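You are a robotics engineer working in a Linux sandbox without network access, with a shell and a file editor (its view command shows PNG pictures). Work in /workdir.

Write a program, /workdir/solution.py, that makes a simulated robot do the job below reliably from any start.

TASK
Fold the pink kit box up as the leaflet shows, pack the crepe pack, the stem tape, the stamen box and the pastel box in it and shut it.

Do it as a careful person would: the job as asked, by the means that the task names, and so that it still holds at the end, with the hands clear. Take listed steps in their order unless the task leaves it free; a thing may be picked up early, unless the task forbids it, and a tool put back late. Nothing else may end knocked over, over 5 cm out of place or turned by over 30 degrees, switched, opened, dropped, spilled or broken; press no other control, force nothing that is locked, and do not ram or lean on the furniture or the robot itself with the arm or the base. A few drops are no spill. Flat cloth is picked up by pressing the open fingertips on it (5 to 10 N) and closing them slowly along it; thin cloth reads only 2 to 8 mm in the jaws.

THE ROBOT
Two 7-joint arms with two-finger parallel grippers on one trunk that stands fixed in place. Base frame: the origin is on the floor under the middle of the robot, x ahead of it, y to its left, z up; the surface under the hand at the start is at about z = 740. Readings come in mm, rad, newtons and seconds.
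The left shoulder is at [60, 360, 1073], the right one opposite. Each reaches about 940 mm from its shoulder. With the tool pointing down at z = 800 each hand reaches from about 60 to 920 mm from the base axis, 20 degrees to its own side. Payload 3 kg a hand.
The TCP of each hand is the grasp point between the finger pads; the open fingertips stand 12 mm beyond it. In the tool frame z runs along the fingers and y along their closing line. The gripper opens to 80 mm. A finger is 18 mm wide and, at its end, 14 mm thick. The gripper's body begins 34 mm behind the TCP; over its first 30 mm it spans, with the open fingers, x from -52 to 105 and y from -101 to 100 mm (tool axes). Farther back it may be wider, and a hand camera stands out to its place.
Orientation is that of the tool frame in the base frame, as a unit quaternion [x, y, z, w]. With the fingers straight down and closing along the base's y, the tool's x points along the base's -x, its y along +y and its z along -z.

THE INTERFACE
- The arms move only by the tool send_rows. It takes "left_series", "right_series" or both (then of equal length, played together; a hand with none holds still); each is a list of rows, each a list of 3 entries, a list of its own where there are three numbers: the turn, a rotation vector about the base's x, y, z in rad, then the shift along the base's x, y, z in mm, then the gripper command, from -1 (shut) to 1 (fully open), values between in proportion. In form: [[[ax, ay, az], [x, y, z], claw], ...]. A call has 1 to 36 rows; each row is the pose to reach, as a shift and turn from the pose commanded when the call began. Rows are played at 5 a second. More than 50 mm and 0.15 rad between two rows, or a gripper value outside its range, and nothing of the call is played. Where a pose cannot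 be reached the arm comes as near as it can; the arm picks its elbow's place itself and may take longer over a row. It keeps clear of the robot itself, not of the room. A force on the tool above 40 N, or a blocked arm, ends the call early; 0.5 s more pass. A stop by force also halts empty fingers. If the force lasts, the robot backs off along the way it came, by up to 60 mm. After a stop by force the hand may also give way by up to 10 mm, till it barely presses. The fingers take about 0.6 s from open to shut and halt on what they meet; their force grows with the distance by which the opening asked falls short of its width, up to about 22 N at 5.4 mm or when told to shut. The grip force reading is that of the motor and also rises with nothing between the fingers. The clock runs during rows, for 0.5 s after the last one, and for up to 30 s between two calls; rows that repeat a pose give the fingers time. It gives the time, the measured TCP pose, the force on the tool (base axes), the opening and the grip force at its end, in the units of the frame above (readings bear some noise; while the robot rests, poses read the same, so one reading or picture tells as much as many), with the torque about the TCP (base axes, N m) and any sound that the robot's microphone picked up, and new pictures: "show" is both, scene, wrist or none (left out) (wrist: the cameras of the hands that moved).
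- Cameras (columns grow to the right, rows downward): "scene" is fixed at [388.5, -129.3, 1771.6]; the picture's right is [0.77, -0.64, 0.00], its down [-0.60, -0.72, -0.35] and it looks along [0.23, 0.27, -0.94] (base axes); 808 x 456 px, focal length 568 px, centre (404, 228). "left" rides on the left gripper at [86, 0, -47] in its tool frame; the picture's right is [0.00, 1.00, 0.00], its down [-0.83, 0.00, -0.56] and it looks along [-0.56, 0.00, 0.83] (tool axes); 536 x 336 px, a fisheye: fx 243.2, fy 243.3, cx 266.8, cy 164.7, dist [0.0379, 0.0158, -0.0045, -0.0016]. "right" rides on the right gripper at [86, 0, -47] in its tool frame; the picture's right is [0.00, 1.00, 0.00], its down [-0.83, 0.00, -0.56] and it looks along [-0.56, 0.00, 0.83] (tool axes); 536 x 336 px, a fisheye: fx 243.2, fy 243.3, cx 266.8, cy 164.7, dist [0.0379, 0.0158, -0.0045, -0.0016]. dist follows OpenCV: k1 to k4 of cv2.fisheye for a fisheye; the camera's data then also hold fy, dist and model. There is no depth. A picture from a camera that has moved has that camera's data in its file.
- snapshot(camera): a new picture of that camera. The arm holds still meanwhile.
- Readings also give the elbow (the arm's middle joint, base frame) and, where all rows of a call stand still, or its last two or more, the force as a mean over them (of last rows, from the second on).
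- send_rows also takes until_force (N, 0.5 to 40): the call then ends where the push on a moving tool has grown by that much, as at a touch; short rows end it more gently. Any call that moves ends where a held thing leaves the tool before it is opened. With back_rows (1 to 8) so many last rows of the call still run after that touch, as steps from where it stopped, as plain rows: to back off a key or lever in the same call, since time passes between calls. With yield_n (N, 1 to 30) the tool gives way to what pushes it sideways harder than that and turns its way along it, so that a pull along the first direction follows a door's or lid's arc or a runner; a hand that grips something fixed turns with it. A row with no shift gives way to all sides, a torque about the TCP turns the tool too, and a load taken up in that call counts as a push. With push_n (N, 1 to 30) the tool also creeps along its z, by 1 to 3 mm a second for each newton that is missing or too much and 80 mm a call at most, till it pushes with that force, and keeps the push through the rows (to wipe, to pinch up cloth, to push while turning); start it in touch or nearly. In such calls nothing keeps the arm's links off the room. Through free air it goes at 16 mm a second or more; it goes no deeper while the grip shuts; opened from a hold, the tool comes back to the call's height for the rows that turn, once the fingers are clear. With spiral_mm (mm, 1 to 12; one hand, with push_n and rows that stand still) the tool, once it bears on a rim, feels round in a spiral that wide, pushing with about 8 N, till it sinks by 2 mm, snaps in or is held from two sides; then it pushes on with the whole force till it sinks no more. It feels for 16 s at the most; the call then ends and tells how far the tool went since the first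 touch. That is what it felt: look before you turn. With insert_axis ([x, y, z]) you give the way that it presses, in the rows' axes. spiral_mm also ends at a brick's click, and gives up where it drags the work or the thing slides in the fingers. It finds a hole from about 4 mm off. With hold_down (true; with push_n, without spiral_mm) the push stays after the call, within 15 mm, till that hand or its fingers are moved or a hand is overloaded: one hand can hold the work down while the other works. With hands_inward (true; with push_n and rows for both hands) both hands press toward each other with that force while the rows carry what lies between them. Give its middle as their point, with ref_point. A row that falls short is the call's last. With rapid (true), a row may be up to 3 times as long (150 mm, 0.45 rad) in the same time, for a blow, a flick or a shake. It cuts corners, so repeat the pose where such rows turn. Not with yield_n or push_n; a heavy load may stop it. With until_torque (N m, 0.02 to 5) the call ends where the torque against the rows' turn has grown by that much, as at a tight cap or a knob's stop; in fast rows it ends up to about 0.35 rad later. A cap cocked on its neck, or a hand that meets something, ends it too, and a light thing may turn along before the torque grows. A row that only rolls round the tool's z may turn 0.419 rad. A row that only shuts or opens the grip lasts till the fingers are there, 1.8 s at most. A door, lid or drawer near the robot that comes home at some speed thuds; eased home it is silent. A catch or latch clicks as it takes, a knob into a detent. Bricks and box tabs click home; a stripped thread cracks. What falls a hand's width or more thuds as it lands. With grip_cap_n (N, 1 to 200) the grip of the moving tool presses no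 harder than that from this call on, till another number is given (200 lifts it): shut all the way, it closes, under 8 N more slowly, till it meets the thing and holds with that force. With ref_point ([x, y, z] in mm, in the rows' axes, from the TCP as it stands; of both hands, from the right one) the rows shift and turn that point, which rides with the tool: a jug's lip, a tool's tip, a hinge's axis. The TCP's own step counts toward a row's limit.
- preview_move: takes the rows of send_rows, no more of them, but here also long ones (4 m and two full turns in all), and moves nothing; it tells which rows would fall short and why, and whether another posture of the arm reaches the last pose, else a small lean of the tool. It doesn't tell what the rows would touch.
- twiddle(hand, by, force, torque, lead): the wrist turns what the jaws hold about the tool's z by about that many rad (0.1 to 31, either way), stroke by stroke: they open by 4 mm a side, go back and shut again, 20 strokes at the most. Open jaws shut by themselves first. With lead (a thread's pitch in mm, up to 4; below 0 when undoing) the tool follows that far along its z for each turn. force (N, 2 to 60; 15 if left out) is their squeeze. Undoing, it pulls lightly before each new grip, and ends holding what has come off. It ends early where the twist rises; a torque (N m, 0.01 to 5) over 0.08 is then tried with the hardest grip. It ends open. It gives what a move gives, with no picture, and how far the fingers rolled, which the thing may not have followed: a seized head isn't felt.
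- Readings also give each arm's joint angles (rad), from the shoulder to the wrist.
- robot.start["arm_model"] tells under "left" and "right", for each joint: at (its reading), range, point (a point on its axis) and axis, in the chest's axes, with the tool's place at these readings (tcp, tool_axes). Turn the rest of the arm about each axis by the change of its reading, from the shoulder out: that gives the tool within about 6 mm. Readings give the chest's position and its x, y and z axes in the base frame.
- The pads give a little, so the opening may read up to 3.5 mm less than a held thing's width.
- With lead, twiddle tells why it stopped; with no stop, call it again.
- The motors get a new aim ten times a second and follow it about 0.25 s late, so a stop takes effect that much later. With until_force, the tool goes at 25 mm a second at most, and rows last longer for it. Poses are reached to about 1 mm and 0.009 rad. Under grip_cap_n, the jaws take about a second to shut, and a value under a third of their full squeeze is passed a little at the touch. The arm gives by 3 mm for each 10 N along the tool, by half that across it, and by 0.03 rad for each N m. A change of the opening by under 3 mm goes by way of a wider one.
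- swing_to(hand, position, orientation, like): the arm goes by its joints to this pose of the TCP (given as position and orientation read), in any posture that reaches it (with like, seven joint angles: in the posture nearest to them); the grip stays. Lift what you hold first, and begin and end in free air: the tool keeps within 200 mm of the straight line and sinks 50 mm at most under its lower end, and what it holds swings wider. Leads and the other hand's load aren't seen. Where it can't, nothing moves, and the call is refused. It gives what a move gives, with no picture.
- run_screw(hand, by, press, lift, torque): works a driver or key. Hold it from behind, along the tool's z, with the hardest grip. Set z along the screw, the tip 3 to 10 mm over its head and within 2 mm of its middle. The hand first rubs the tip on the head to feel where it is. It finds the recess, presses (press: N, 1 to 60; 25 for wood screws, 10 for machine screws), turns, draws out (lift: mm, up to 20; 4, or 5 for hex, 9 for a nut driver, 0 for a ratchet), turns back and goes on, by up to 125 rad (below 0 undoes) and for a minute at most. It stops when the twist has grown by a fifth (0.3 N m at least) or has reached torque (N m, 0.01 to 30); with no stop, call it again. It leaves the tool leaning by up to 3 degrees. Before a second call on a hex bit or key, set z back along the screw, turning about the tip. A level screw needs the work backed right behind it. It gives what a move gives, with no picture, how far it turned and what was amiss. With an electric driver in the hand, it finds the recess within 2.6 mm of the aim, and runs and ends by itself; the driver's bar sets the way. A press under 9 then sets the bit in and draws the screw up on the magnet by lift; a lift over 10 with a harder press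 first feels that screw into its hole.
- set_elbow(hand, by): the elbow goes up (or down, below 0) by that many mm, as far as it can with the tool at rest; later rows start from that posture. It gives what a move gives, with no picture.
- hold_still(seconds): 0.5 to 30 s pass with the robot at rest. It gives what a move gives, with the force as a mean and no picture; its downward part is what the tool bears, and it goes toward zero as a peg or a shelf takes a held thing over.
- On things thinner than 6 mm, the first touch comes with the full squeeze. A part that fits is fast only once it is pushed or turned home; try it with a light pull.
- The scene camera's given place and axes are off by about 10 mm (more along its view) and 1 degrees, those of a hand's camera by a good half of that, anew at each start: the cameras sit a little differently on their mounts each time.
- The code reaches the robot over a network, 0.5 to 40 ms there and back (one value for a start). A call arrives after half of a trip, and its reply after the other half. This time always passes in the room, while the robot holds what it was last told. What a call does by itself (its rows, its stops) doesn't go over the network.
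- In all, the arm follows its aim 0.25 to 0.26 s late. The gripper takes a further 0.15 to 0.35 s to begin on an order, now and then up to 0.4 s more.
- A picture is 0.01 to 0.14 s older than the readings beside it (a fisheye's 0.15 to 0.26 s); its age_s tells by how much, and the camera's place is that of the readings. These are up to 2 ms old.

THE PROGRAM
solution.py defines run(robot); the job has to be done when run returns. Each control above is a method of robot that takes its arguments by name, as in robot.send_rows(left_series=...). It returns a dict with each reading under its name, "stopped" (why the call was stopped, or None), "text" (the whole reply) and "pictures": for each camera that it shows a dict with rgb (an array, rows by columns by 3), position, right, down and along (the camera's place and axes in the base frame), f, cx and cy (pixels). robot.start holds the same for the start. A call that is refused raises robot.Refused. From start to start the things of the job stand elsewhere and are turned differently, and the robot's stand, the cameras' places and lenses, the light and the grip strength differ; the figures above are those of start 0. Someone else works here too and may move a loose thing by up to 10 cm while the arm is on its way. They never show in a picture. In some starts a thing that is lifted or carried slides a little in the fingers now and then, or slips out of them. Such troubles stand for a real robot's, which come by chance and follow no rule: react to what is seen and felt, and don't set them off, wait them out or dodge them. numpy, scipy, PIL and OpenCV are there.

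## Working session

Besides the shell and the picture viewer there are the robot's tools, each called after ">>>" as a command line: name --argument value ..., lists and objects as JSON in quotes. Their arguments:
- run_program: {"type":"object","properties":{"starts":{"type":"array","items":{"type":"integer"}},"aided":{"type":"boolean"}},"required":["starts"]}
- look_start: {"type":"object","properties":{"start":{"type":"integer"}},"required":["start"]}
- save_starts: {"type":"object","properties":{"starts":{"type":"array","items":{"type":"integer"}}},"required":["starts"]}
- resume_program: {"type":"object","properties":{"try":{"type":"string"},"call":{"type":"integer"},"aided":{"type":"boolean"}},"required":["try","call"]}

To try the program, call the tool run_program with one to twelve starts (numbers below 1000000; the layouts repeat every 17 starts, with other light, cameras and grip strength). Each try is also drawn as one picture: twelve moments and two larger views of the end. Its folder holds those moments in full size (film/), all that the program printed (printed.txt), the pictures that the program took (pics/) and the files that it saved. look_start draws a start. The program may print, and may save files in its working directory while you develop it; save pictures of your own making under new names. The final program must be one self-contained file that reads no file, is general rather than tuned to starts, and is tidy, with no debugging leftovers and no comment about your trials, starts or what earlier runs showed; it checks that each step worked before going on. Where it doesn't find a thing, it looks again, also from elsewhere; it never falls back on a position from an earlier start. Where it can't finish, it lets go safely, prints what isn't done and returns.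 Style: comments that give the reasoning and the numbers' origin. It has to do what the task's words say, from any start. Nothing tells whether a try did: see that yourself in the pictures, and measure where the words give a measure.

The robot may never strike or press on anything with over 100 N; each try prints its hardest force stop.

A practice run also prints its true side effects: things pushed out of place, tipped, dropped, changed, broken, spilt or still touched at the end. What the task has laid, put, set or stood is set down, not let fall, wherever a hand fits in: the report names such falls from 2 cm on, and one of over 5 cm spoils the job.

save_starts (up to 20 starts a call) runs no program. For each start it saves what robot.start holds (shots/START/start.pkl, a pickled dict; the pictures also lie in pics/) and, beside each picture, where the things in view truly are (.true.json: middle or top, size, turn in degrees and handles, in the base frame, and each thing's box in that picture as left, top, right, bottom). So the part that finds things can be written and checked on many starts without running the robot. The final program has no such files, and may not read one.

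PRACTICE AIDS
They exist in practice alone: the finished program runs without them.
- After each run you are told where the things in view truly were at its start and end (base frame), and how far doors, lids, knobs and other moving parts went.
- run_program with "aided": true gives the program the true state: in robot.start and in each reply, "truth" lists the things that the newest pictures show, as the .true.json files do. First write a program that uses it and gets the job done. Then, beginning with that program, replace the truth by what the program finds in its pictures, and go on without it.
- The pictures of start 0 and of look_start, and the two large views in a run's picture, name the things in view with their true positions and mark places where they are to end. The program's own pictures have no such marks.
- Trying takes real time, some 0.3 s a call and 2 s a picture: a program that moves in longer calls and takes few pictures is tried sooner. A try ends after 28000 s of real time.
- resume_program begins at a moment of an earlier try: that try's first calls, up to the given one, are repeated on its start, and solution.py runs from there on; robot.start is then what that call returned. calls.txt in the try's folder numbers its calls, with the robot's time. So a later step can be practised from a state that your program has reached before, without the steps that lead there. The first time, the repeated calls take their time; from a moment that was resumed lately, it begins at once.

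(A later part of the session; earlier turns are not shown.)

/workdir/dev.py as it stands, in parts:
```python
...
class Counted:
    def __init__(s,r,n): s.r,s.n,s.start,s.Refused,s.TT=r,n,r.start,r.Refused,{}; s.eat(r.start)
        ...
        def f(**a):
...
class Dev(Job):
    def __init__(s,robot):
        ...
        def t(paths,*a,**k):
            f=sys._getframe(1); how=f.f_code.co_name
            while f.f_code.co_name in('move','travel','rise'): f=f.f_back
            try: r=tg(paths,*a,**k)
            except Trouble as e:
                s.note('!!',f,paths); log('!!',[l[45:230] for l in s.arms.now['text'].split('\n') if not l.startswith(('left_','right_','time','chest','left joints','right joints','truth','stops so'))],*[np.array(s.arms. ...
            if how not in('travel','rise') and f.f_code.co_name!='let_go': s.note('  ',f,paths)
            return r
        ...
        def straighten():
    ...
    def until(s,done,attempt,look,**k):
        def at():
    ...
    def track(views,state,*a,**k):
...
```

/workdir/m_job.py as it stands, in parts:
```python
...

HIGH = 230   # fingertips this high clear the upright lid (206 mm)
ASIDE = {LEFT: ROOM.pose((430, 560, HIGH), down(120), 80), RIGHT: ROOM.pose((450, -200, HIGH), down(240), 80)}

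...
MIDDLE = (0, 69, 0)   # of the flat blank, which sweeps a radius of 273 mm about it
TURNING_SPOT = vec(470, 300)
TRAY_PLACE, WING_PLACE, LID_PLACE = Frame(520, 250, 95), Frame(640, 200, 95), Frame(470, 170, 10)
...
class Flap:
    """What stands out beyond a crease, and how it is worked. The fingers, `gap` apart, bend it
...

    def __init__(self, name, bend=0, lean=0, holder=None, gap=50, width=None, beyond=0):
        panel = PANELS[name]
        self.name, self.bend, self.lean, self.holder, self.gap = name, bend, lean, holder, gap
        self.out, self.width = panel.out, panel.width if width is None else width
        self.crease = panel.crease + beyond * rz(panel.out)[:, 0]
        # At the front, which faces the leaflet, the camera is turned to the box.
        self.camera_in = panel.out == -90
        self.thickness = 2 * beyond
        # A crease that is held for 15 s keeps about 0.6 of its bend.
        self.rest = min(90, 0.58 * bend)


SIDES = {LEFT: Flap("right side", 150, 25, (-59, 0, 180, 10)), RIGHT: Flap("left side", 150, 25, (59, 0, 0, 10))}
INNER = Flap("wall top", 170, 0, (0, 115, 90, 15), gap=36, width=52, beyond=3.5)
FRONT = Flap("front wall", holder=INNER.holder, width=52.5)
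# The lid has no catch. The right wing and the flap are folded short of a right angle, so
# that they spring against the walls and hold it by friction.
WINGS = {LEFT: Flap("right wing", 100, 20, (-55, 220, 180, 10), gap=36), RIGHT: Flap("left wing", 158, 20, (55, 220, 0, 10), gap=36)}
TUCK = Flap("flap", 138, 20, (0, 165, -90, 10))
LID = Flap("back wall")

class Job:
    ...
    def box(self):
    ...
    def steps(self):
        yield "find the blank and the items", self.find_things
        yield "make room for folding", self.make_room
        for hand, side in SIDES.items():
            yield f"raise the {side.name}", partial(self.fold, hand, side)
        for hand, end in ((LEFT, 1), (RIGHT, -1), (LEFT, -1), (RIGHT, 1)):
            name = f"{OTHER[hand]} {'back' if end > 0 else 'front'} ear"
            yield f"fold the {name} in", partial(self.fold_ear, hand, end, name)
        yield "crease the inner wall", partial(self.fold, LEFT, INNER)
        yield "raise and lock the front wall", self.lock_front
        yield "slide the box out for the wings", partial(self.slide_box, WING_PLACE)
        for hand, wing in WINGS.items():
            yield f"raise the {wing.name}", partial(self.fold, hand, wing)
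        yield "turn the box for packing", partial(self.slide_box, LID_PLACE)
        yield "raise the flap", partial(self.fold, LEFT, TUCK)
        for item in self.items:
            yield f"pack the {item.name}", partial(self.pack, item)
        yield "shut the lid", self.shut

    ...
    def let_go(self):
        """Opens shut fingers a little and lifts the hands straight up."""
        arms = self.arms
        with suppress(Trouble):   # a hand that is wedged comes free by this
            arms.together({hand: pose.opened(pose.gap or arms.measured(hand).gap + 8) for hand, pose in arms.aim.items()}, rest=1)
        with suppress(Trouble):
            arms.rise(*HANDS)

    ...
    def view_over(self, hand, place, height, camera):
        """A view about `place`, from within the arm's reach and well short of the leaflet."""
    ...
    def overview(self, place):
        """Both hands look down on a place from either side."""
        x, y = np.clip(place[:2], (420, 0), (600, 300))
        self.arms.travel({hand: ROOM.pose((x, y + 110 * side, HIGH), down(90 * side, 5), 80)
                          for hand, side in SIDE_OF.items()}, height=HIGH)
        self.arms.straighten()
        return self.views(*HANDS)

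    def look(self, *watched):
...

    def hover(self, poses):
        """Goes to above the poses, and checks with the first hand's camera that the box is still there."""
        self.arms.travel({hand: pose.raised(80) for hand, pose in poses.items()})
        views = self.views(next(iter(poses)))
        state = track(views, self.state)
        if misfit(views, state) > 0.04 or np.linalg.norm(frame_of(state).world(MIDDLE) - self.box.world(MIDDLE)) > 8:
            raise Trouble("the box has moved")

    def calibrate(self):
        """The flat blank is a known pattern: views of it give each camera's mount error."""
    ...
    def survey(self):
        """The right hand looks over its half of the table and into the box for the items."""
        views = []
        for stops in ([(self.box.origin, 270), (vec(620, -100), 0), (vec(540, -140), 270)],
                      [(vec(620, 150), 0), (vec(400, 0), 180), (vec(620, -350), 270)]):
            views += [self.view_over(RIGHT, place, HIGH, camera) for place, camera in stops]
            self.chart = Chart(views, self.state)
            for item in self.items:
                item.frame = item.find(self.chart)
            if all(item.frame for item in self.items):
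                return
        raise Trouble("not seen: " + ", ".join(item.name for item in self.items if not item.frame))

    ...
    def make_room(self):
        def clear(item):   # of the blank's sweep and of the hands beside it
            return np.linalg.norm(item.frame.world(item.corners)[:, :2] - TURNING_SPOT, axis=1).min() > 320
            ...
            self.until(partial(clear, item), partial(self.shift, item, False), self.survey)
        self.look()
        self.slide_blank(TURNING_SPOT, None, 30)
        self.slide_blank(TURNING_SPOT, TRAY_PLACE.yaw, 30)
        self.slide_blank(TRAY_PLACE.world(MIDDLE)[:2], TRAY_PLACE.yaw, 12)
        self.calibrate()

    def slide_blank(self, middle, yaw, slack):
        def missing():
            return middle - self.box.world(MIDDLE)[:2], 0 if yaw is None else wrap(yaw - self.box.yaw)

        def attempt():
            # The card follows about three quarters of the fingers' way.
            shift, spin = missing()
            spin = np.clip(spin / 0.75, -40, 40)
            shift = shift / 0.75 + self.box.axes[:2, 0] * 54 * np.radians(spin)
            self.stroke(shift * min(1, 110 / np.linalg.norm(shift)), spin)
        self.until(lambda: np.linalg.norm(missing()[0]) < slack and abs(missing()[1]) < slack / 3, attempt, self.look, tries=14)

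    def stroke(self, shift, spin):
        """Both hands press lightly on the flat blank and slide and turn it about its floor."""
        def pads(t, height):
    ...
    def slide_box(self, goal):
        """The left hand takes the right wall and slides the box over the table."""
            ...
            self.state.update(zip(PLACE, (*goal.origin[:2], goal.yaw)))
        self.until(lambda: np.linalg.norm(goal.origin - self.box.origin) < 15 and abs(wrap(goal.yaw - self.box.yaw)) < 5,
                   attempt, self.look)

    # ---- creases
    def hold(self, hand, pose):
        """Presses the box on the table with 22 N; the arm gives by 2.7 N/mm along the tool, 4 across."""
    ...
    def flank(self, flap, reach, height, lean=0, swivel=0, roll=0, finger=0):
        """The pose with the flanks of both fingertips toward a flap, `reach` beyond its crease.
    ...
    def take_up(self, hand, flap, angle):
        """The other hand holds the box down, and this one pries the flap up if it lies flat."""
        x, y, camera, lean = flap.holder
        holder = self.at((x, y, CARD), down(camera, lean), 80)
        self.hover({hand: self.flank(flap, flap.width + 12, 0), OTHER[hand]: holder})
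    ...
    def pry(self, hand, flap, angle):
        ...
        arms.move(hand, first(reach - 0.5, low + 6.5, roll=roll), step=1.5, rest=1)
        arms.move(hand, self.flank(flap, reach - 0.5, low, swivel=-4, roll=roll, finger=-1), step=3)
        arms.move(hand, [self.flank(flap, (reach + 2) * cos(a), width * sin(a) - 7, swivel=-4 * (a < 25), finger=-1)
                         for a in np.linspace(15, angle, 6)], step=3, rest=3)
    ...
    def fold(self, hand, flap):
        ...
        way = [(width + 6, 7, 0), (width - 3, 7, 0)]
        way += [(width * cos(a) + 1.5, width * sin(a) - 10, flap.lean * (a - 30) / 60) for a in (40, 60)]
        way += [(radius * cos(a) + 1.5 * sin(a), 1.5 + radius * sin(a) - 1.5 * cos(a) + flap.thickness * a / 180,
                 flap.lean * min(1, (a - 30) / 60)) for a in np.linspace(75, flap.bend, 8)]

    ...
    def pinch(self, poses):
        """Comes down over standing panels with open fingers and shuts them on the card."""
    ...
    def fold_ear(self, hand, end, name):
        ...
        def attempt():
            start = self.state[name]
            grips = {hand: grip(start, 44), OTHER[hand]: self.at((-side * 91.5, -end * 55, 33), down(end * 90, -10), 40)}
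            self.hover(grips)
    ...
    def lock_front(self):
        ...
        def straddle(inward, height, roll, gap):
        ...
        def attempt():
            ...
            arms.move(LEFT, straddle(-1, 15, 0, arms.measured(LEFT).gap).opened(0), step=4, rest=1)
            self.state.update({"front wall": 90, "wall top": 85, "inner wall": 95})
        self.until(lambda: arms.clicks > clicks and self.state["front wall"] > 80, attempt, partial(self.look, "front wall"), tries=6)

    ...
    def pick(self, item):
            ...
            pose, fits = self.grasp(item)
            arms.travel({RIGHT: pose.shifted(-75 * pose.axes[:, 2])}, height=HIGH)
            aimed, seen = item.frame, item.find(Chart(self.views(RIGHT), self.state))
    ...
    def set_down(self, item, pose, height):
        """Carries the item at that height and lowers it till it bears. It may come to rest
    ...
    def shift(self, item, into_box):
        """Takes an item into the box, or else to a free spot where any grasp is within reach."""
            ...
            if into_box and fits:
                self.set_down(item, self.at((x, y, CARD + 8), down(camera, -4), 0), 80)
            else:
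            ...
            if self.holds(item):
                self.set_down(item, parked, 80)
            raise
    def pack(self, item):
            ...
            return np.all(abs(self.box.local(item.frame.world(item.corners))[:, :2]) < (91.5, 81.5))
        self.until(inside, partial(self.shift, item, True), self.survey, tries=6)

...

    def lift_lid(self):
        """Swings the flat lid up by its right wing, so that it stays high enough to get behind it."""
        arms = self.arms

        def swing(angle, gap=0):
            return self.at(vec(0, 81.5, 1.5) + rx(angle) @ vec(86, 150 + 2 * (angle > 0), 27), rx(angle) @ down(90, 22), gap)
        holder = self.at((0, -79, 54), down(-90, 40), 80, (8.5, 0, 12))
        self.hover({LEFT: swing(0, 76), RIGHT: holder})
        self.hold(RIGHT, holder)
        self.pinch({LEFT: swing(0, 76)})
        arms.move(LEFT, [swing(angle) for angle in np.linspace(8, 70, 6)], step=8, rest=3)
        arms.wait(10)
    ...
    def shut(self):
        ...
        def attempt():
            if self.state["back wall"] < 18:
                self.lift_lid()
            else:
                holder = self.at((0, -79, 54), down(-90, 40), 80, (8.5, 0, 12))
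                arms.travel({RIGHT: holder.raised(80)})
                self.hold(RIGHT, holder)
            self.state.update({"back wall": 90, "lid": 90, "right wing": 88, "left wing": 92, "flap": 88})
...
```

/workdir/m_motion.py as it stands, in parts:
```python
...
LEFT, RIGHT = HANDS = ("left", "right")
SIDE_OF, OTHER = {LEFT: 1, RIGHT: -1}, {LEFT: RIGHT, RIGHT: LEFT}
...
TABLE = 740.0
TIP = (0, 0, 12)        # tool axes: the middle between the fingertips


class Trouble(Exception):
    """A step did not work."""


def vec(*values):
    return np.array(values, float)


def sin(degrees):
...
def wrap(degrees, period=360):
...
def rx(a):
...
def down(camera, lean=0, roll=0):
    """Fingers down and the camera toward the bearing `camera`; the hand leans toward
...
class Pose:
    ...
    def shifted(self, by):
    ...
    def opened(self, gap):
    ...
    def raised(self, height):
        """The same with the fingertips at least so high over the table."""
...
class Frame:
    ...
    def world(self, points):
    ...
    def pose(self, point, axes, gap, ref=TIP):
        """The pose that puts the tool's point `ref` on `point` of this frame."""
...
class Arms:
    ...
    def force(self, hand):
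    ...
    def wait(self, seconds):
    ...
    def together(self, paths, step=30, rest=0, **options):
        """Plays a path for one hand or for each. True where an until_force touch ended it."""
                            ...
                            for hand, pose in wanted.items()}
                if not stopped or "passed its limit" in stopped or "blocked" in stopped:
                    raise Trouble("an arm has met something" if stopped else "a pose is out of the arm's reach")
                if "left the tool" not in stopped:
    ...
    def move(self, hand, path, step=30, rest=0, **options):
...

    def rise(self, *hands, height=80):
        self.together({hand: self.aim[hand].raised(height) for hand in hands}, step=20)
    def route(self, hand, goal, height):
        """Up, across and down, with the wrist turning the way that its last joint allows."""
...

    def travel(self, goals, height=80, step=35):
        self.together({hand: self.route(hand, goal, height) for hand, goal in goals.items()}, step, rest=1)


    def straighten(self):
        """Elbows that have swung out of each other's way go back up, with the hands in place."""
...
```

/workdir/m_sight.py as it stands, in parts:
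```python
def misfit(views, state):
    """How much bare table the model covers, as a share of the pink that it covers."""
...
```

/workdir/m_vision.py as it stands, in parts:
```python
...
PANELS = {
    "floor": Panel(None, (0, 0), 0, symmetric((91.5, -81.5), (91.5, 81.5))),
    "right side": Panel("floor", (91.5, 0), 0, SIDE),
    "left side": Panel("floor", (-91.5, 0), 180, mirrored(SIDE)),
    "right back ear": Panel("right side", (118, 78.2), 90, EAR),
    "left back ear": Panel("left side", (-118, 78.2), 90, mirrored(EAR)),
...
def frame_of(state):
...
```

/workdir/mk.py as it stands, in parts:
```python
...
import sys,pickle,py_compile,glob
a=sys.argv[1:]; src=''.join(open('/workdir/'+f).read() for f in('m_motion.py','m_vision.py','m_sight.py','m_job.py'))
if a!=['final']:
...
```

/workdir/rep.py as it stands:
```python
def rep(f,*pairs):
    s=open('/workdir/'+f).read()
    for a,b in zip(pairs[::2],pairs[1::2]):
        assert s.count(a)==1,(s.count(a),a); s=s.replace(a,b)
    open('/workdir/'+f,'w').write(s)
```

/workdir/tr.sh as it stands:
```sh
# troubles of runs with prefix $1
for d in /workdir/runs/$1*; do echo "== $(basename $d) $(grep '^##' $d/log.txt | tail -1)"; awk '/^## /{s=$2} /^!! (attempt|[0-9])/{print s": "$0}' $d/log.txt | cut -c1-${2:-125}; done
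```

```bash
cd /workdir && grep -n -B8 -A12 'is not where' runs/042_start1/log.txt | cut -c1-150; grep -h '^I.*stem' runs/042_start1/log.txt | cut -c1-100; cat runs/042_start1/printed.txt | tail -5; sh tr.sh 04
```

```text
249-I 475 crepe pack 3 [476.1,213.0,12.0] d [-1.9,2.0,2.0] 751.0
250-I 475 pastel box 3 [470.0,141.6,-80.2] d [-2.0,0.6,-0.2] 751.0
251-I 475 stamen box 3 [521.1,154.5,10.5] d [-0.9,0.5,0.5] 751.0
252-I 475 stem tape 3 [720.6,-107.8,9.0] d [-1.4,-0.8,0.0] 748.0
253-## 18 pack the stem tape 475 t=989
254-I 478 stem tape 1 [720.2,-108.0,1.5] d [-1.8,-1.0,0.0] 748.0
255-   479 pick:939 R [198.0,-314.5,7.1] F [-0.1,0.6,0.3] g72.0 471 167 741 10 0 | 
256-   480 pick:941 R [198.5,-314.4,7.2] F [-0.0,-0.0,0.1] g0.2 471 167 741 10 0 | 
257:!! attempt: 480 the stem tape is not where it was seen
258-I 491 crepe pack 3 [476.1,210.4,9.0] d [-1.9,-0.6,-1.0] 751.0
259-I 491 pastel box 3 [469.2,140.6,-78.0] d [-2.8,-0.4,2.0] 751.0
260-I 491 stamen box 3 [521.5,155.5,9.0] d [-0.5,1.5,-1.0] 751.0
261-I 491 stem tape 3 [686.8,-20.5,16.5] d [-1.2,-0.5,0.0] 748.0
262-I 494 stem tape 1 [685.5,-20.8,-12.0] d [-2.5,-0.8,0.0] 748.0
263-   495 pick:939 R [180.1,-223.3,7.3] F [0.1,-0.6,0.4] g71.9 471 167 741 10 0 | 
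264-   496 pick:941 R [179.8,-222.3,6.7] F [-0.0,0.1,-0.0] g43.7 471 167 741 10 0 | 
265-   498 set_down:954 R [-51.4,-15.3,9.7] F [0.3,0.5,-0.1] g43.7 471 167 741 10 0 | stopped in row 18 (right hand): the force on the t
266-I 509 crepe pack 3 [476.1,211.9,12.0] d [-1.9,0.9,2.0] 751.0
267-I 509 pastel box 3 [470.0,140.9,-79.5] d [-2.0,-0.1,0.5] 751.0
268-I 509 stamen box 3 [521.5,154.5,11.2] d [-0.5,-0.5,1.2] 751.0
269-I 509 stem tape 3 [417.0,141.5,-25.5] d [-2.0,0.5,0.0] 751.0
I 39 stem tape 3 [720.2,-107.0,-21.0] d [-1.8,0.0,0.0] 748.0
I 57 stem tape 3 [721.0,-107.0,6.0] d [-1.0,0.0,0.0] 748.0
I 421 stem tape 3 [720.6,-107.4,-3.8] d [-1.4,-0.4,0.0] 748.0
I 439 stem tape 3 [720.2,-107.0,9.0] d [-1.8,0.0,0.0] 748.0
I 457 stem tape 3 [720.2,-107.4,30.0] d [-1.8,-0.4,0.0] 748.0
I 475 stem tape 3 [720.6,-107.8,9.0] d [-1.4,-0.8,0.0] 748.0
I 478 stem tape 1 [720.2,-108.0,1.5] d [-1.8,-1.0,0.0] 748.0
I 491 stem tape 3 [686.8,-20.5,16.5] d [-1.2,-0.5,0.0] 748.0
I 494 stem tape 1 [685.5,-20.8,-12.0] d [-2.5,-0.8,0.0] 748.0
I 509 stem tape 3 [417.0,141.5,-25.5] d [-2.0,0.5,0.0] 751.0
== 040_start2 ## DONE 566 t=1218
11: !! attempt: 317 the right wing does not come up
19: !! 524 attempt:1029 L [1.0,4.5,77.7] F [-2.5,15.4,37.3] g50.0 473 168 741 10 0 | f=92 stopped in row 14 (left hand): the 
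19: !! attempt: 524 stopped in row 14 (left hand): the force on the tool passed its limit 
== 041_start0 ## FAILED 9 a pose is out of the arm's reach
1: !! 44 stroke:732 L [60.7,130.7,5.5] F [-0.1,0.6,1.1] g40.0 R [-52.9,-75.4,5.6] F [0.4,0.3,1.8] g39.8 519 219 742 34 0 | st
1: !! attempt: 44 stopped in row 5 (right hand): the force on the tool passed its limit 
1: !! 53 stroke:732 L [76.8,147.5,5.7] F [0.9,0.2,2.1] g40.0 R [-11.3,-72.1,5.6] F [-0.0,0.9,2.0] g39.6 528 255 741 53 0 | st
1: !! attempt: 53 stopped in row 13 (right hand): the force on the tool passed its limit
9: !! 291 let_go:617 L [-0.8,-69.6,18.9] F [0.1,-0.7,0.0] g34.8 R [1.6,116.4,5.7] F [0.1,0.5,1.4] g79.9 506 240 741 98 0 | fw
== 041_start1 ## FAILED 11 stopped in row 8 (left hand): the force on the tool passed its limit at 40 N (the readings are from after the stop); the commanded pose is now the measured one
11: !! attempt: 316 the holding hand finds nothing to press on
11: !! attempt: 331 the holding hand finds nothing to press on
11: !! attempt: 346 the holding hand finds nothing to press on
11: !! attempt: 361 the holding hand finds nothing to press on
11: !! 372 feel_table:786 L [155.2,227.2,0.2] F [-0.3,1.5,-0.3] g36.6 641 200 742 95 0 | stopped in row 9 (left hand): the fo
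11: !! attempt: 372 stopped in row 9 (left hand): the force on the tool passed its limit a
11: !! 383 feel_table:786 L [155.8,225.4,0.3] F [0.0,0.2,-0.4] g36.5 641 200 742 95 0 | stopped in row 8 (left hand): the for
11: !! attempt: 383 stopped in row 8 (left hand): the force on the tool passed its limit a
== 041_start10 ## FAILED 16 the fingers meet something beside the pastel box
1: !! 62 stroke:732 L [73.6,130.0,5.7] F [0.0,0.0,0.2] g40.1 R [-10.0,-92.6,5.4] F [1.1,1.2,2.2] g39.9 527 263 741 59 0 | sto
1: !! attempt: 62 stopped in row 15 (right hand): the force on the tool passed its limit
1: !! 71 stroke:732 L [118.1,83.0,5.5] F [1.3,0.3,0.4] g39.8 R [-72.3,-56.1,5.6] F [-0.5,-1.0,2.8] g40.1 538 283 741 75 0 | s
1: !! attempt: 71 stopped in row 10 (right hand): the force on the tool passed its limit
9: !! 281 attempt:885 L [0.4,-65.7,28.4] F [-0.4,1.4,4.5] g46.3 520 244 741 95 0 | iw=110 lfe=105 wt=8 stopped in row 4 (left
9: !! attempt: 281 stopped in row 4 (left hand): the force on the tool passed its limit a
16: !! attempt: 434 the fingers meet something beside the pastel box
16: !! attempt: 449 the fingers meet something beside the pastel box
16: !! attempt: 464 the fingers meet something beside the pastel box
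16: !! attempt: 479 the fingers meet something beside the pastel box
16: !! attempt: 494 the fingers meet something beside the pastel box
16: !! attempt: 509 the fingers meet something beside the pastel box
== 041_start6 ## DONE 632 t=1323
1: !! 89 stroke:732 L [-7.0,132.4,5.4] F [-1.9,0.7,7.0] g40.0 R [-24.2,-106.3,5.5] F [-0.1,0.0,0.0] g40.0 558 258 742 9 0 | s
1: !! attempt: 89 stopped in row 4 (left hand): the force on the tool passed its limit a
1: !! 116 stroke:732 L [82.1,117.2,5.5] F [0.2,0.7,1.7] g40.1 R [-49.0,-78.0,5.6] F [-0.9,0.2,1.4] g40.1 514 246 741 42 0 | s
1: !! attempt: 116 stopped in row 7 (right hand): the force on the tool passed its limit 
1: !! 125 stroke:732 L [98.6,97.1,5.6] F [-0.5,0.6,1.6] g40.0 R [-71.8,-67.7,5.6] F [-0.9,-0.1,1.5] g39.9 520 256 741 51 0 | 
1: !! attempt: 125 stopped in row 6 (right hand): the force on the tool passed its limit 
3: !! attempt: 223 the left side does not come up
9: !! 364 attempt:885 L [-0.5,-67.3,35.5] F [3.2,10.3,39.9] g50.8 509 249 742 96 0 | fw=63 iw=79 lfe=94 ls=91 rfe=89 wt=42 st
9: !! attempt: 364 stopped in row 6 (left hand): the force on the tool passed its limit a
9: !! attempt: 373 the box has moved
== 042_start0 ## FAILED 9 an arm has met something
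9: !! 277 stopped in row 4 (left hand): the held thing left the tool; the comman
9: !! 338 overview:651 L [1.8,-78.3,213.5] F [0.5,0.4,-0.9] g44.8 R [4.0,119.1,213.8] F [1.0,1.0,-0.2] g80.1 498 299 742 104 
FAILED: !! 341 run:1148 L [0.8,-77.7,223.0] F [0.9,-0.1,-0.3] g80.0 R [1.8,117.2,222.4] F [-0.8,0.3,-0.9] g80.1 498 299 742 1
== 042_start1 ## DONE 548 t=1174
18: !! attempt: 480 the stem tape is not where it was seen
== 042_start10 ## DONE 600 t=1308
1: !! 70 stroke:745 L [93.5,111.4,5.8] F [0.2,0.2,0.6] g39.8 R [-52.8,-75.5,5.5] F [0.7,0.3,2.6] g39.6 529 260 741 57 0 | sto
1: !! attempt: 70 an arm has met something
9: !! 290 stopped in row 19 (left hand): the held thing left the tool; the comma
11: !! attempt: 374 the right wing does not come up
== 042_start11 ## DONE 574 t=1231
2: !! attempt: 116 the right side does not come up
3: !! attempt: 162 the left side does not come up
9: !! 311 stopped in row 5 (left hand): the held thing left the tool; the comman
12: !! 380 pry:816 R [-130.1,225.5,23.5] F [-11.8,1.5,2.9] g36.0 640 201 742 95 0 | lw=37 
12: !! attempt: 380 a pose is out of the arm's reach
```

```bash
cd /workdir && for a in "042_start11 2" "042_start11 3" "042_start10 11"; do set -- $a; echo == $a; awk -v k=$2 '/^## [0-9]/{s=$2} s==k' runs/$1/log.txt | grep -E 'pry:8(03|06|1)' | cut -c4-110; done
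```

```text
== 042_start11 2
111 pry:803 L [156.7,0.5,2.0] F [-0.7,-0.0,0.7] g50.0 518 237 741 95 0 | 
112 pry:806 L [151.7,0.9,1.6] F [5.3,-0.1,1.5] g49.9 518 237 741 95 0 | 
113 pry:806 L [151.3,0.9,1.6] F [8.5,0.4,1.3] g49.9 519 237 741 95 0 | 
114 pry:814 L [149.9,0.8,4.5] F [8.1,0.1,-0.9] g49.9 519 236 741 95 0 | rs=7 
115 pry:815 L [150.3,-0.9,4.7] F [4.9,0.9,0.1] g50.1 519 236 741 95 0 | rs=0 
116 pry:816 L [130.2,-0.2,32.7] F [0.1,0.0,0.0] g49.7 519 236 741 95 0 | 
133 pry:803 L [157.4,0.7,1.6] F [-0.9,-0.3,0.1] g50.2 519 236 741 94 0 | 
134 pry:806 L [152.4,0.7,1.0] F [6.5,-0.1,0.6] g49.9 519 236 741 95 0 | 
135 pry:814 L [151.8,1.3,3.9] F [6.3,-0.3,-1.9] g49.9 519 236 741 95 0 | rs=7 
136 pry:815 L [151.9,-1.4,4.0] F [5.1,-0.6,0.0] g50.1 519 235 741 95 0 | rs=2 
137 pry:816 L [136.0,-0.1,33.9] F [10.2,1.0,3.8] g50.1 520 234 741 95 0 | ls=1 rs=43 
== 042_start11 3
158 pry:803 R [-157.4,-0.5,1.7] F [0.1,-0.2,0.2] g50.2 520 235 741 94 0 | 
159 pry:806 R [-153.2,-1.3,1.8] F [-7.8,-0.2,-0.4] g50.2 521 235 741 95 0 | 
160 pry:814 R [-152.8,-1.1,4.8] F [-4.7,-1.5,-2.2] g50.1 520 236 741 95 0 | ls=8 
161 pry:815 R [-153.1,0.5,5.0] F [-7.8,-0.3,0.4] g50.1 520 236 741 95 0 | ls=0 
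162 pry:816 R [-132.1,0.3,32.2] F [-0.0,0.1,0.3] g50.1 521 237 741 95 0 | ls=2 
179 pry:803 R [-157.6,0.5,1.0] F [-0.1,0.2,0.1] g50.1 520 236 741 95 0 | rbe=-9 
180 pry:806 R [-153.4,-1.5,0.4] F [-8.3,1.7,1.5] g49.8 521 236 741 95 0 | 
181 pry:814 R [-152.9,-1.7,3.7] F [-6.7,-1.1,-0.2] g50.1 521 237 741 95 0 | ls=9 
182 pry:815 R [-152.7,0.4,3.7] F [-7.6,-1.2,0.5] g49.9 520 237 741 95 0 | 
183 pry:816 R [-134.0,-0.1,31.9] F [-5.7,0.8,0.6] g50.1 521 237 741 95 0 | ls=50 
== 042_start10 11
370 pry:803 L [145.1,225.7,1.7] F [-0.4,-0.8,1.2] g35.8 640 200 742 95 0 | 
371 pry:806 L [139.6,225.7,1.2] F [6.4,-1.2,-0.2] g35.1 639 200 742 95 0 | 
372 pry:814 L [138.4,226.6,3.8] F [5.8,0.5,-1.5] g35.5 639 200 742 95 0 | rw=8 
373 pry:815 L [138.7,225.1,4.4] F [5.4,-1.1,-1.1] g35.5 639 200 742 95 0 | rw=0 
374 pry:816 L [121.9,225.5,26.6] F [-0.4,-0.0,0.0] g35.5 640 199 742 95 0 | rw=2 
391 pry:803 L [144.5,225.8,1.5] F [-0.2,0.1,-0.9] g36.4 640 199 742 95 0 | 
392 pry:806 L [139.6,225.9,1.3] F [7.3,-1.2,-0.2] g35.8 640 199 742 95 0 | rw=3 
393 pry:814 L [138.8,226.0,4.4] F [8.8,1.0,-1.3] g36.2 640 199 742 95 0 | rw=11 
394 pry:815 L [139.0,224.9,3.8] F [7.9,0.7,-0.5] g36.3 640 199 742 95 0 | rw=10 
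395 pry:816 L [124.4,225.1,26.4] F [5.7,-0.2,0.2] g36.3 640 199 742 95 0 | rw=49 
```

```bash
cd /workdir && grep -n -A24 'def pry' m_job_v1.py | cut -c1-170; cat runs/04*/log.txt | grep -E 'pry:81[1-6]' | awk '{print}' | python -c "
import sys,re
L=[l for l in sys.stdin]
print(len(L))
"; for r in runs/042*; do grep -E 'pry:81[456]' $r/log.txt | sed -E 's/^ *[0-9]+ pry:8([0-9]+) . \[[^,]*,[^,]*,([^]]*)\] F (\[[^]]*\]).*\| */\2 \3 /' | paste - - - | cut -c1-150; done
```

```text
110:    def pry(self, hand, flap, angle=50):
111-        arms, width = self.arms, flap.width
112-        reach = self.get_under(hand, flap)
113-        arms.move(hand, [self.flank(flap, (reach + 2) * cos(a), width * sin(a) - 7, swivel=-4 * (a < 25), finger=-1)
114-                     for a in np.linspace(15, angle, 6)], step=3, rest=3)
115-        self.note("top")
116-        push = self.push_on(hand, flap)[0]
117-        arms.move(hand, self.flank(flap, width + 8, width * sin(angle) - 4), step=8)
118-        return push > 1.2
119-
120-    def overfold(self, hand, flap, angle, dwell, lean):
121-        """Bends a raised flap far past the upright and keeps it there, so that it springs back to it."""
122-        arms, width, radius = self.arms, flap.width, flap.width - 10
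123-        way = [(width + 6, 7, 0), (width - 3, 7, 0)]
124-        way += [(width * cos(a) + 1.5, width * sin(a) - 10, lean * (a - 30) / 60) for a in (40, 60)]
125-        way += [(radius * cos(a) + 1.5 * sin(a), 1.5 + radius * sin(a) - 1.5 * cos(a) + flap.roll * a / 180, lean * min(1, (a - 30) / 60))
126-                for a in np.linspace(75, angle, 8)]
127-        path = [self.flank(flap, *point) for point in way]
128-        arms.travel({hand: path[0]})
129-        arms.move(hand, path, step=6, rest=3)
130-        self.note("over")
131-        arms.wait(dwell)
132-        arms.move(hand, path[:4:-1] + [self.flank(flap, width + 6, radius + 5, lean)], step=8, rest=2)
133-        self.note("free")
134-
165
4.2 [9.7,0.1,-0.3] rs=6 	4.4 [7.5,-1.0,-1.5] 	33.8 [9.3,1.2,4.2] ls=1 rs=47 
3.4 [-9.8,0.5,3.5] ls=7 	3.4 [-9.2,0.2,1.8] 	31.8 [-9.1,1.9,3.3] ls=46 
6.4 [1.9,-8.4,-0.4] fw=3 iw=1 wt=1 	6.0 [-0.4,-8.6,1.0] iw=2 wt=2 	35.9 [-0.1,-8.1,3.0] fw=4 iw=15 wt=28 
4.3 [0.2,-4.8,-0.9] bw=2 wt=99 	5.9 [0.2,-6.9,-0.1] fw=3 wt=102 	42.9 [1.0,-3.4,1.0] fw=66 wt=90 bw=0 
3.5 [6.8,2.0,1.5] rs=7 	3.7 [8.1,1.6,3.1] rs=6 	34.2 [8.7,0.8,3.8] ls=1 rs=48 
3.4 [-6.5,-0.7,-0.7] ls=7 	3.8 [-9.7,0.8,1.2] 	31.5 [-7.4,0.6,1.8] ls=45 
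5.3 [2.3,-8.0,-0.6] fw=3 wt=1 	5.9 [1.3,-7.7,-0.8] iw=1 wt=2 	37.5 [-1.6,-7.6,3.4] iw=15 wt=30 
5.7 [0.8,-6.7,-0.7] bw=2 wt=101 	6.7 [0.1,-7.0,-0.2] fw=3 wt=103 	43.5 [-0.4,-3.4,0.5] fw=68 wt=91 bw=0 
3.8 [7.9,1.3,-1.2] rw=7 	4.2 [9.2,-2.0,-0.6] rw=6 	28.1 [11.0,0.1,5.5] lw=1 rw=47 
3.6 [-4.8,0.1,-1.4] lw=8 	4.6 [-4.9,-1.3,-0.4] lw=6 	26.5 [-11.6,-0.9,4.5] lw=43 
3.5 [-1.2,8.5,-1.2] f=8 	4.2 [1.6,8.2,-1.4] f=0 	28.3 [0.0,13.0,6.0] f=38 
5.1 [5.9,-1.1,-1.5] rs=7 	4.7 [7.1,-0.6,-1.1] rs=6 	33.5 [8.2,-0.6,3.0] ls=1 rs=46 
3.5 [-6.9,0.2,-0.1] ls=7 	3.8 [-10.7,1.1,1.1] 	32.1 [-6.6,-0.2,1.2] ls=47 
5.4 [1.7,-8.0,0.2] fw=2 	5.4 [0.1,-6.9,0.3] wt=1 	35.6 [-0.9,-7.9,3.6] fw=3 iw=15 wt=29 
7.1 [1.2,-8.8,0.1] bw=2 	6.5 [-1.5,-8.2,1.8] fw=3 wt=103 	43.2 [1.8,-3.4,0.6] fw=69 wt=91 bw=0 
3.8 [5.8,0.5,-1.5] rw=8 	4.4 [5.4,-1.1,-1.1] rw=0 	26.6 [-0.4,-0.0,0.0] rw=2 
4.4 [8.8,1.0,-1.3] rw=11 	3.8 [7.9,0.7,-0.5] rw=10 	26.4 [5.7,-0.2,0.2] rw=49 
3.8 [-7.5,-0.5,1.2] lw=7 	3.9 [-7.7,-1.3,-1.4] lw=6 	28.1 [-10.7,2.4,4.8] lw=47 
4.1 [-0.8,10.9,-1.5] f=8 	4.4 [-0.6,8.1,0.0] 	27.2 [-2.8,10.3,6.0] f=47 
4.5 [8.1,0.1,-0.9] rs=7 	4.7 [4.9,0.9,0.1] rs=0 	32.7 [0.1,0.0,0.0] 
3.9 [6.3,-0.3,-1.9] rs=7 	4.0 [5.1,-0.6,0.0] rs=2 	33.9 [10.2,1.0,3.8] ls=1 rs=43 
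4.8 [-4.7,-1.5,-2.2] ls=8 	5.0 [-7.8,-0.3,0.4] ls=0 	32.2 [-0.0,0.1,0.3] ls=2 
3.7 [-6.7,-1.1,-0.2] ls=9 	3.7 [-7.6,-1.2,0.5] 	31.9 [-5.7,0.8,0.6] ls=50 
5.4 [1.4,-7.8,-0.8] fw=2 	5.4 [0.0,-7.5,0.3] wt=1 	36.0 [-0.8,-8.6,3.1] fw=5 iw=16 wt=24 
6.0 [2.5,-7.3,0.4] bw=2 	5.3 [-0.1,-7.1,0.3] bw=1 fw=3 wt=101 	42.7 [2.4,-3.3,0.4] fw=68 wt=91 bw=0 
4.6 [5.9,1.1,-1.9] rw=7 	3.8 [7.6,-0.4,-1.5] rw=6 	27.5 [11.5,-0.2,5.2] lw=1 rw=45 
3.9 [-5.5,-2.4,-1.0] lw=9 	4.0 [-7.2,0.7,-1.1] lw=5 	!! 380 pry:816 R [-130.1,225.5,23.5] F [-11.8,1.5,2.9] g36.0 640 201 742 95 0 | lw=37 
3.7 [-0.1,10.7,-2.0] f=8 	4.2 [0.6,6.8,-0.5] f=1 	29.3 [-1.7,14.1,7.6] f=41 
```

```bash
cd /workdir && cp m_job.py m_job_v3.py && cp m_motion.py m_motion_v3.py && python - <<'E'
from rep import rep
rep('m_motion.py',
'''    """A step did not work."""
''','''    """A step did not work."""


class Crowded(Trouble):
    """The arms are in each other's way."""
''',
'''                if not stopped or "passed its limit" in stopped or "blocked" in stopped:
''','''                if "other arm" in self.now["text"]:
                    raise Crowded("the arms are in each other's way")
                if not stopped or "passed its limit" in stopped or "blocked" in stopped:
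''',
'''        self.together({hand: self.route(hand, goal, height) for hand, goal in goals.items()}, step, rest=1)


''','''        def go():
            self.together({hand: self.route(hand, goal, height) for hand, goal in goals.items()}, step, rest=1)
        try:
            go()
        except Crowded:
            for hand in (RIGHT, LEFT):
                with suppress(Trouble):
                    self.move(hand, self.aim[hand].shifted((0, 150 * SIDE_OF[hand], 0)))
            self.rise(*HANDS, height=HIGH)
            self.straighten()
            go()

''',
'''TIP = (0, 0, 12)        # tool axes: the middle between the fingertips
''','''TIP = (0, 0, 12)   # tool axes: the middle between the fingertips
LOW, HIGH = 80, 230   # fingertips this high clear the walls (53 mm), and the upright lid (206 mm)
''',
'def rise(self, *hands, height=80)','def rise(self, *hands, height=LOW)',
'def travel(self, goals, height=80,','def travel(self, goals, height=LOW,')
rep('m_job.py',
'HIGH = 230   # fingertips this high clear the upright lid (206 mm)\n','',
'''    def __init__(self, name, bend=0, lean=0, holder=None, gap=50, width=None, beyond=0):
        panel = PANELS[name]
        self.name, self.bend, self.lean, self.holder, self.gap = name, bend, lean, holder, gap
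''','''    def __init__(self, name, place, bend=0, lean=0, holder=None, gap=50, width=None, beyond=0):
        panel = PANELS[name]
        self.name, self.place, self.bend, self.lean, self.holder, self.gap = name, place, bend, lean, holder, gap
''',
'''SIDES = {LEFT: Flap("right side", 150, 25, (-59, 0, 180, 10)), RIGHT: Flap("left side", 150, 25, (59, 0, 0, 10))}
INNER = Flap("wall top", 170,''','''SIDES = {LEFT: Flap("right side", TRAY_PLACE, 150, 25, (-59, 0, 180, 10)),
         RIGHT: Flap("left side", TRAY_PLACE, 150, 25, (59, 0, 0, 10))}
INNER = Flap("wall top", TRAY_PLACE, 170,''',
'Flap("front wall", holder','Flap("front wall", TRAY_PLACE, holder',
'''WINGS = {LEFT: Flap("right wing", 100, 20, (-55, 220, 180, 10), gap=36), RIGHT: Flap("left wing", 158, 20, (55, 220, 0, 10), gap=36)}
TUCK = Flap("flap", 138, 20, (0, 165, -90, 10))
LID = Flap("back wall")''','''WINGS = {LEFT: Flap("right wing", WING_PLACE, 100, 20, (-55, 220, 180, 10), gap=36),
         RIGHT: Flap("left wing", WING_PLACE, 158, 20, (55, 220, 0, 10), gap=36)}
TUCK = Flap("flap", LID_PLACE, 138, 20, (0, 165, -90, 10))
LID = Flap("back wall", LID_PLACE)''',
'''        yield "slide the box out for the wings", partial(self.slide_box, WING_PLACE)
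''','',
'''        yield "turn the box for packing", partial(self.slide_box, LID_PLACE)
''','',
# let go
'''        """Opens shut fingers a little and lifts the hands straight up."""''',
'''        """Opens shut fingers a little and lifts the hands straight up, one that holds down last."""''',
'''        with suppress(Trouble):
            arms.rise(*HANDS)
''','''        for hand in sorted(HANDS, key=lambda each: arms.force(each)[2]):
            with suppress(Trouble):
                arms.rise(hand)
''',
'''                          for hand, side in SIDE_OF.items()}, height=HIGH)''',
'''                          for hand, side in SIDE_OF.items()}, HIGH if self.state["back wall"] > 15 else LOW)''',
'''    def hover(self, poses):
        """Goes to above the poses, and checks with the first hand's camera that the box is still there."""
        self.arms.travel({hand: pose.raised(80) for hand, pose in poses.items()})
        views = self.views(next(iter(poses)))
        state = track(views, self.state)
        if misfit(views, state) > 0.04 or np.linalg.norm(frame_of(state).world(MIDDLE) - self.box.world(MIDDLE)) > 8:
            raise Trouble("the box has moved")
''','''    def has_moved(self, views):
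        state = track(views, self.state)
        return misfit(views, state) > 0.04 or np.linalg.norm(frame_of(state).world(MIDDLE) - self.box.world(MIDDLE)) > 8

    def hover(self, poses):
        """Goes to above the poses, and checks with the first hand's camera that the box is still there."""
        self.arms.travel({hand: pose.raised(LOW) for hand, pose in poses.items()})
        if self.has_moved(self.views(next(iter(poses)))):
            raise Trouble("the box has moved")
''',
'''            views += [self.view_over(RIGHT, place, HIGH, camera) for place, camera in stops]
''','''            views += [self.view_over(RIGHT, place, HIGH, camera) for place, camera in stops]
            if self.has_moved(views[:1]):
                self.look()
''',
'''        self.look()
        self.slide_blank(TURNING_SPOT, None, 30)
        self.slide_blank(TURNING_SPOT, TRAY_PLACE.yaw, 30)
        self.slide_blank(TRAY_PLACE.world(MIDDLE)[:2], TRAY_PLACE.yaw, 12)
        self.calibrate()
''','''        self.look()
        self.slide_blank(TURNING_SPOT, None, 30)
        self.slide_blank(TURNING_SPOT, TRAY_PLACE.yaw, 30)
        self.bring_to(TRAY_PLACE)
        self.calibrate()

    def lies_at(self, place, slack):
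        return np.linalg.norm(place.origin - self.box.origin) < slack and abs(wrap(place.yaw - self.box.yaw)) < slack / 4

    def bring_to(self, place):
        if self.lies_at(place, 26):
            return
        if self.state["right side"] > 70:
            self.slide_box(place)
        else:
            self.slide_blank(place.world(MIDDLE)[:2], place.yaw, 12)
''',
'''        self.until(lambda: np.linalg.norm(goal.origin - self.box.origin) < 15 and abs(wrap(goal.yaw - self.box.yaw)) < 5,
                   attempt, self.look)
''','''        self.until(partial(self.lies_at, goal, 18), attempt, self.look)
''',
'''        x, y, camera, lean = flap.holder
''','''        self.bring_to(flap.place)
        x, y, camera, lean = flap.holder
''',
'''        arms.move(hand, self.flank(flap, reach - 0.5, low, swivel=-4, roll=roll, finger=-1), step=3)
''','''        arms.move(hand, [self.flank(flap, reach - 0.5, low, swivel=swivel, roll=roll, finger=-1) for swivel in (0, -4)], step=3)
''',
'''            start = self.state[name]
''','''            self.bring_to(TRAY_PLACE)
            start = self.state[name]
''',
'''        def attempt():
            self.take_up(LEFT, FRONT, 70)
            arms.travel({LEFT: straddle(-55, 26, 20, 80)}, height=100)
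            arms.move(LEFT, [straddle(-30, 28, 20, 80), straddle(-15, 37, 28, 80), straddle(-1, 42, 42, 80)], step=5, rest=3)
            arms.wait(10)
            for gap in (60, 50, 42):
                arms.move(LEFT, straddle(-1, 42, 42, gap), rest=3)
            arms.move(LEFT, [straddle(-1, z, roll, 42) for z, roll in ((40, 28), (38, 18), (36, 9), (33, 0), (25, 0))], step=4, rest=1)
''','''        def stand_up():
            # The finger stays steep and rises more slowly than the wall's edge, or it would lift the box.
            arms.travel({LEFT: straddle(-55, 23, 20, 80)}, height=100)
            arms.move(LEFT, [straddle(-43, 23, 20, 80), straddle(-27, 33, 18, 80), straddle(-14, 37, 16, 80),
                             straddle(-1, 38, 16, 80), straddle(-1, 39, 42, 80)], step=5, rest=3)
            arms.wait(10)

        def roll_in():
            for gap in (60, 50, 42):
                arms.move(LEFT, straddle(-1, 39, 42, gap), rest=3)
            arms.move(LEFT, [straddle(-1, z, roll, 42) for z, roll in ((39, 28), (38, 18), (36, 9), (33, 0), (25, 0))], step=4, rest=1)
''',
'''            self.state.update({"front wall": 90, "wall top": 85, "inner wall": 95})
''','''
        def attempt():
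            self.take_up(LEFT, FRONT, 70)
            self.state.update({"front wall": 90, "wall top": 85, "inner wall": 95})
            stand_up()
            try:
                roll_in()
            finally:   # card that has not locked would wedge between the fingers
                arms.move(LEFT, arms.aim[LEFT].opened(80), rest=2)
''',
'''        self.until(inside, partial(self.shift, item, True), self.survey, tries=6)''',
'''
        def attempt():
            self.bring_to(LID_PLACE)
            self.shift(item, True)
        self.until(inside, attempt, self.survey, tries=6)''',
'''down(camera, -4), 0), 80)''','''down(camera, -4), 0), LOW)''',
'''self.set_down(item, parked, 80)''','''self.set_down(item, parked, LOW)''',
'''            arms.travel({RIGHT: pose.shifted(-75 * pose.axes[:, 2])}, height=HIGH)''',
'''            arms.travel({RIGHT: pose.shifted(-75 * pose.axes[:, 2]), LEFT: ASIDE[LEFT]}, HIGH)''',
'''    def lift_lid(self):
        """Swings the flat lid up by its right wing, so that it stays high enough to get behind it."""
        arms = self.arms

        def swing(angle, gap=0):
            return self.at(vec(0, 81.5, 1.5) + rx(angle) @ vec(86, 150 + 2 * (angle > 0), 27), rx(angle) @ down(90, 22), gap)
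        holder = self.at((0, -79, 54), down(-90, 40), 80, (8.5, 0, 12))
        self.hover({LEFT: swing(0, 76), RIGHT: holder})
        self.hold(RIGHT, holder)
        self.pinch({LEFT: swing(0, 76)})
''','''    def lift_lid(self, holder):
        """Swings the flat lid up by its right wing, so that it stays high enough to get behind it."""
        arms = self.arms

        def swing(angle, gap=0):
            return self.at(vec(0, 81.5, 1.5) + rx(angle) @ vec(86, 150 + 2 * (angle > 0), 27), rx(angle) @ down(90, 22), gap)
        self.hover({LEFT: swing(0, 76), RIGHT: holder})
        self.hold(RIGHT, holder)
        self.pinch({LEFT: swing(0, 76)})
        self.state["back wall"] = 35
''',
'''            if self.state["back wall"] < 18:
                self.lift_lid()
            else:
                holder = self.at((0, -79, 54), down(-90, 40), 80, (8.5, 0, 12))
                arms.travel({RIGHT: holder.raised(80)})
''','''            self.bring_to(LID_PLACE)
            holder = self.at((0, -79, 54), down(-90, 40), 80, (8.5, 0, 12))
            if self.state["back wall"] < 18:
                self.lift_lid(holder)
            else:
                arms.travel({RIGHT: holder.raised(LOW)})
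''')
rep('dev.py',"while f.f_code.co_name in('move','travel','rise')","while f.f_code.co_name in('move','travel','rise','go')","if how not in('travel','rise')","if how not in('travel','rise','go')")
E
grep -h 'other arm' runs/04*/log.txt runs/03*/log.txt | cut -c1-330 | sort | uniq | head -5; python mk.py
```

```text
!! [' the arm can: row 15 (row 15: the arm would meet the other arm; short by 3.0 mm and 0.0 rad)'] [0.8,0.5,0.1,2.2,-0.1,0.4,-0.8]
!! ['right hand out of reach, approached as far as the arm can: row 16 (row 16: the arm would meet the other arm; short by 4.0 mm and 0'] [0.0,1.0,0.9,1.7,-1.0,0.9,-0.4]
!! ['the arm can: row 2 (row 2: the arm would meet the other arm; short by 10.0 mm and 0.017 rad)', ' the arm can: row 2 (row 2: the arm would meet the other arm; short by 22.0 mm and 0.035 rad)', 'cked (arm near the other arm); the commanded pose is now the measured one'] [1.3,0.1,-1.2,2.3,0.0,0.9,-1.2] [1.5,0.5,-0.4,1.7,0.0,0.
!! ['the arm can: row 6 (row 6: the arm would meet the other arm; short by 8.0 mm and 0.017 rad)', ' the arm can: row 6 (row 6: the arm would meet the other arm; short by 6.0 mm and 0.07 rad)', 'cked (arm near the other arm); the commanded pose is now the measured one'] [1.3,0.2,-1.2,2.3,0.1,0.8,-1.3] [1.5,0.6,-0.4,1.7,0.0,0.8,0
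['right hand out of reach, approached as far as the arm can: row 8 (row 8: the arm would meet the other arm; short by 9.0 mm and 0.052 rad)'] [-0.5,0.4,0.6,2.2,0.4,1.0,-1.9] [0.6,0.4,0.7,2.0,-0.7,1.2,-0.2]
```

```bash
cd /workdir && python - <<'E'
from rep import rep
rep('m_job.py',
'''width * sin(a) - 7, swivel=-4 * (a < 25), finger=-1)
                         for a in np.linspace(15, angle, 6)]''','''width * sin(a) - 7, flap.lean_at(a), -4 * (a < 25), finger=-1)
                         for a in np.linspace(15, angle, 6)]''',
'''        self.rest = min(90, 0.58 * bend)
''','''        self.rest = min(90, 0.58 * bend)

    def lean_at(self, angle):
        """The hand leans out as it comes in, which keeps the two wrists apart."""
        return self.lean * np.clip((angle - 30) / 60, 0, 1)
''',
'flap.lean * (a - 30) / 60) for','flap.lean_at(a)) for',
'flap.lean * min(1, (a - 30) / 60))','flap.lean_at(a))')
E
python mk.py
```

```text
(no output)
```

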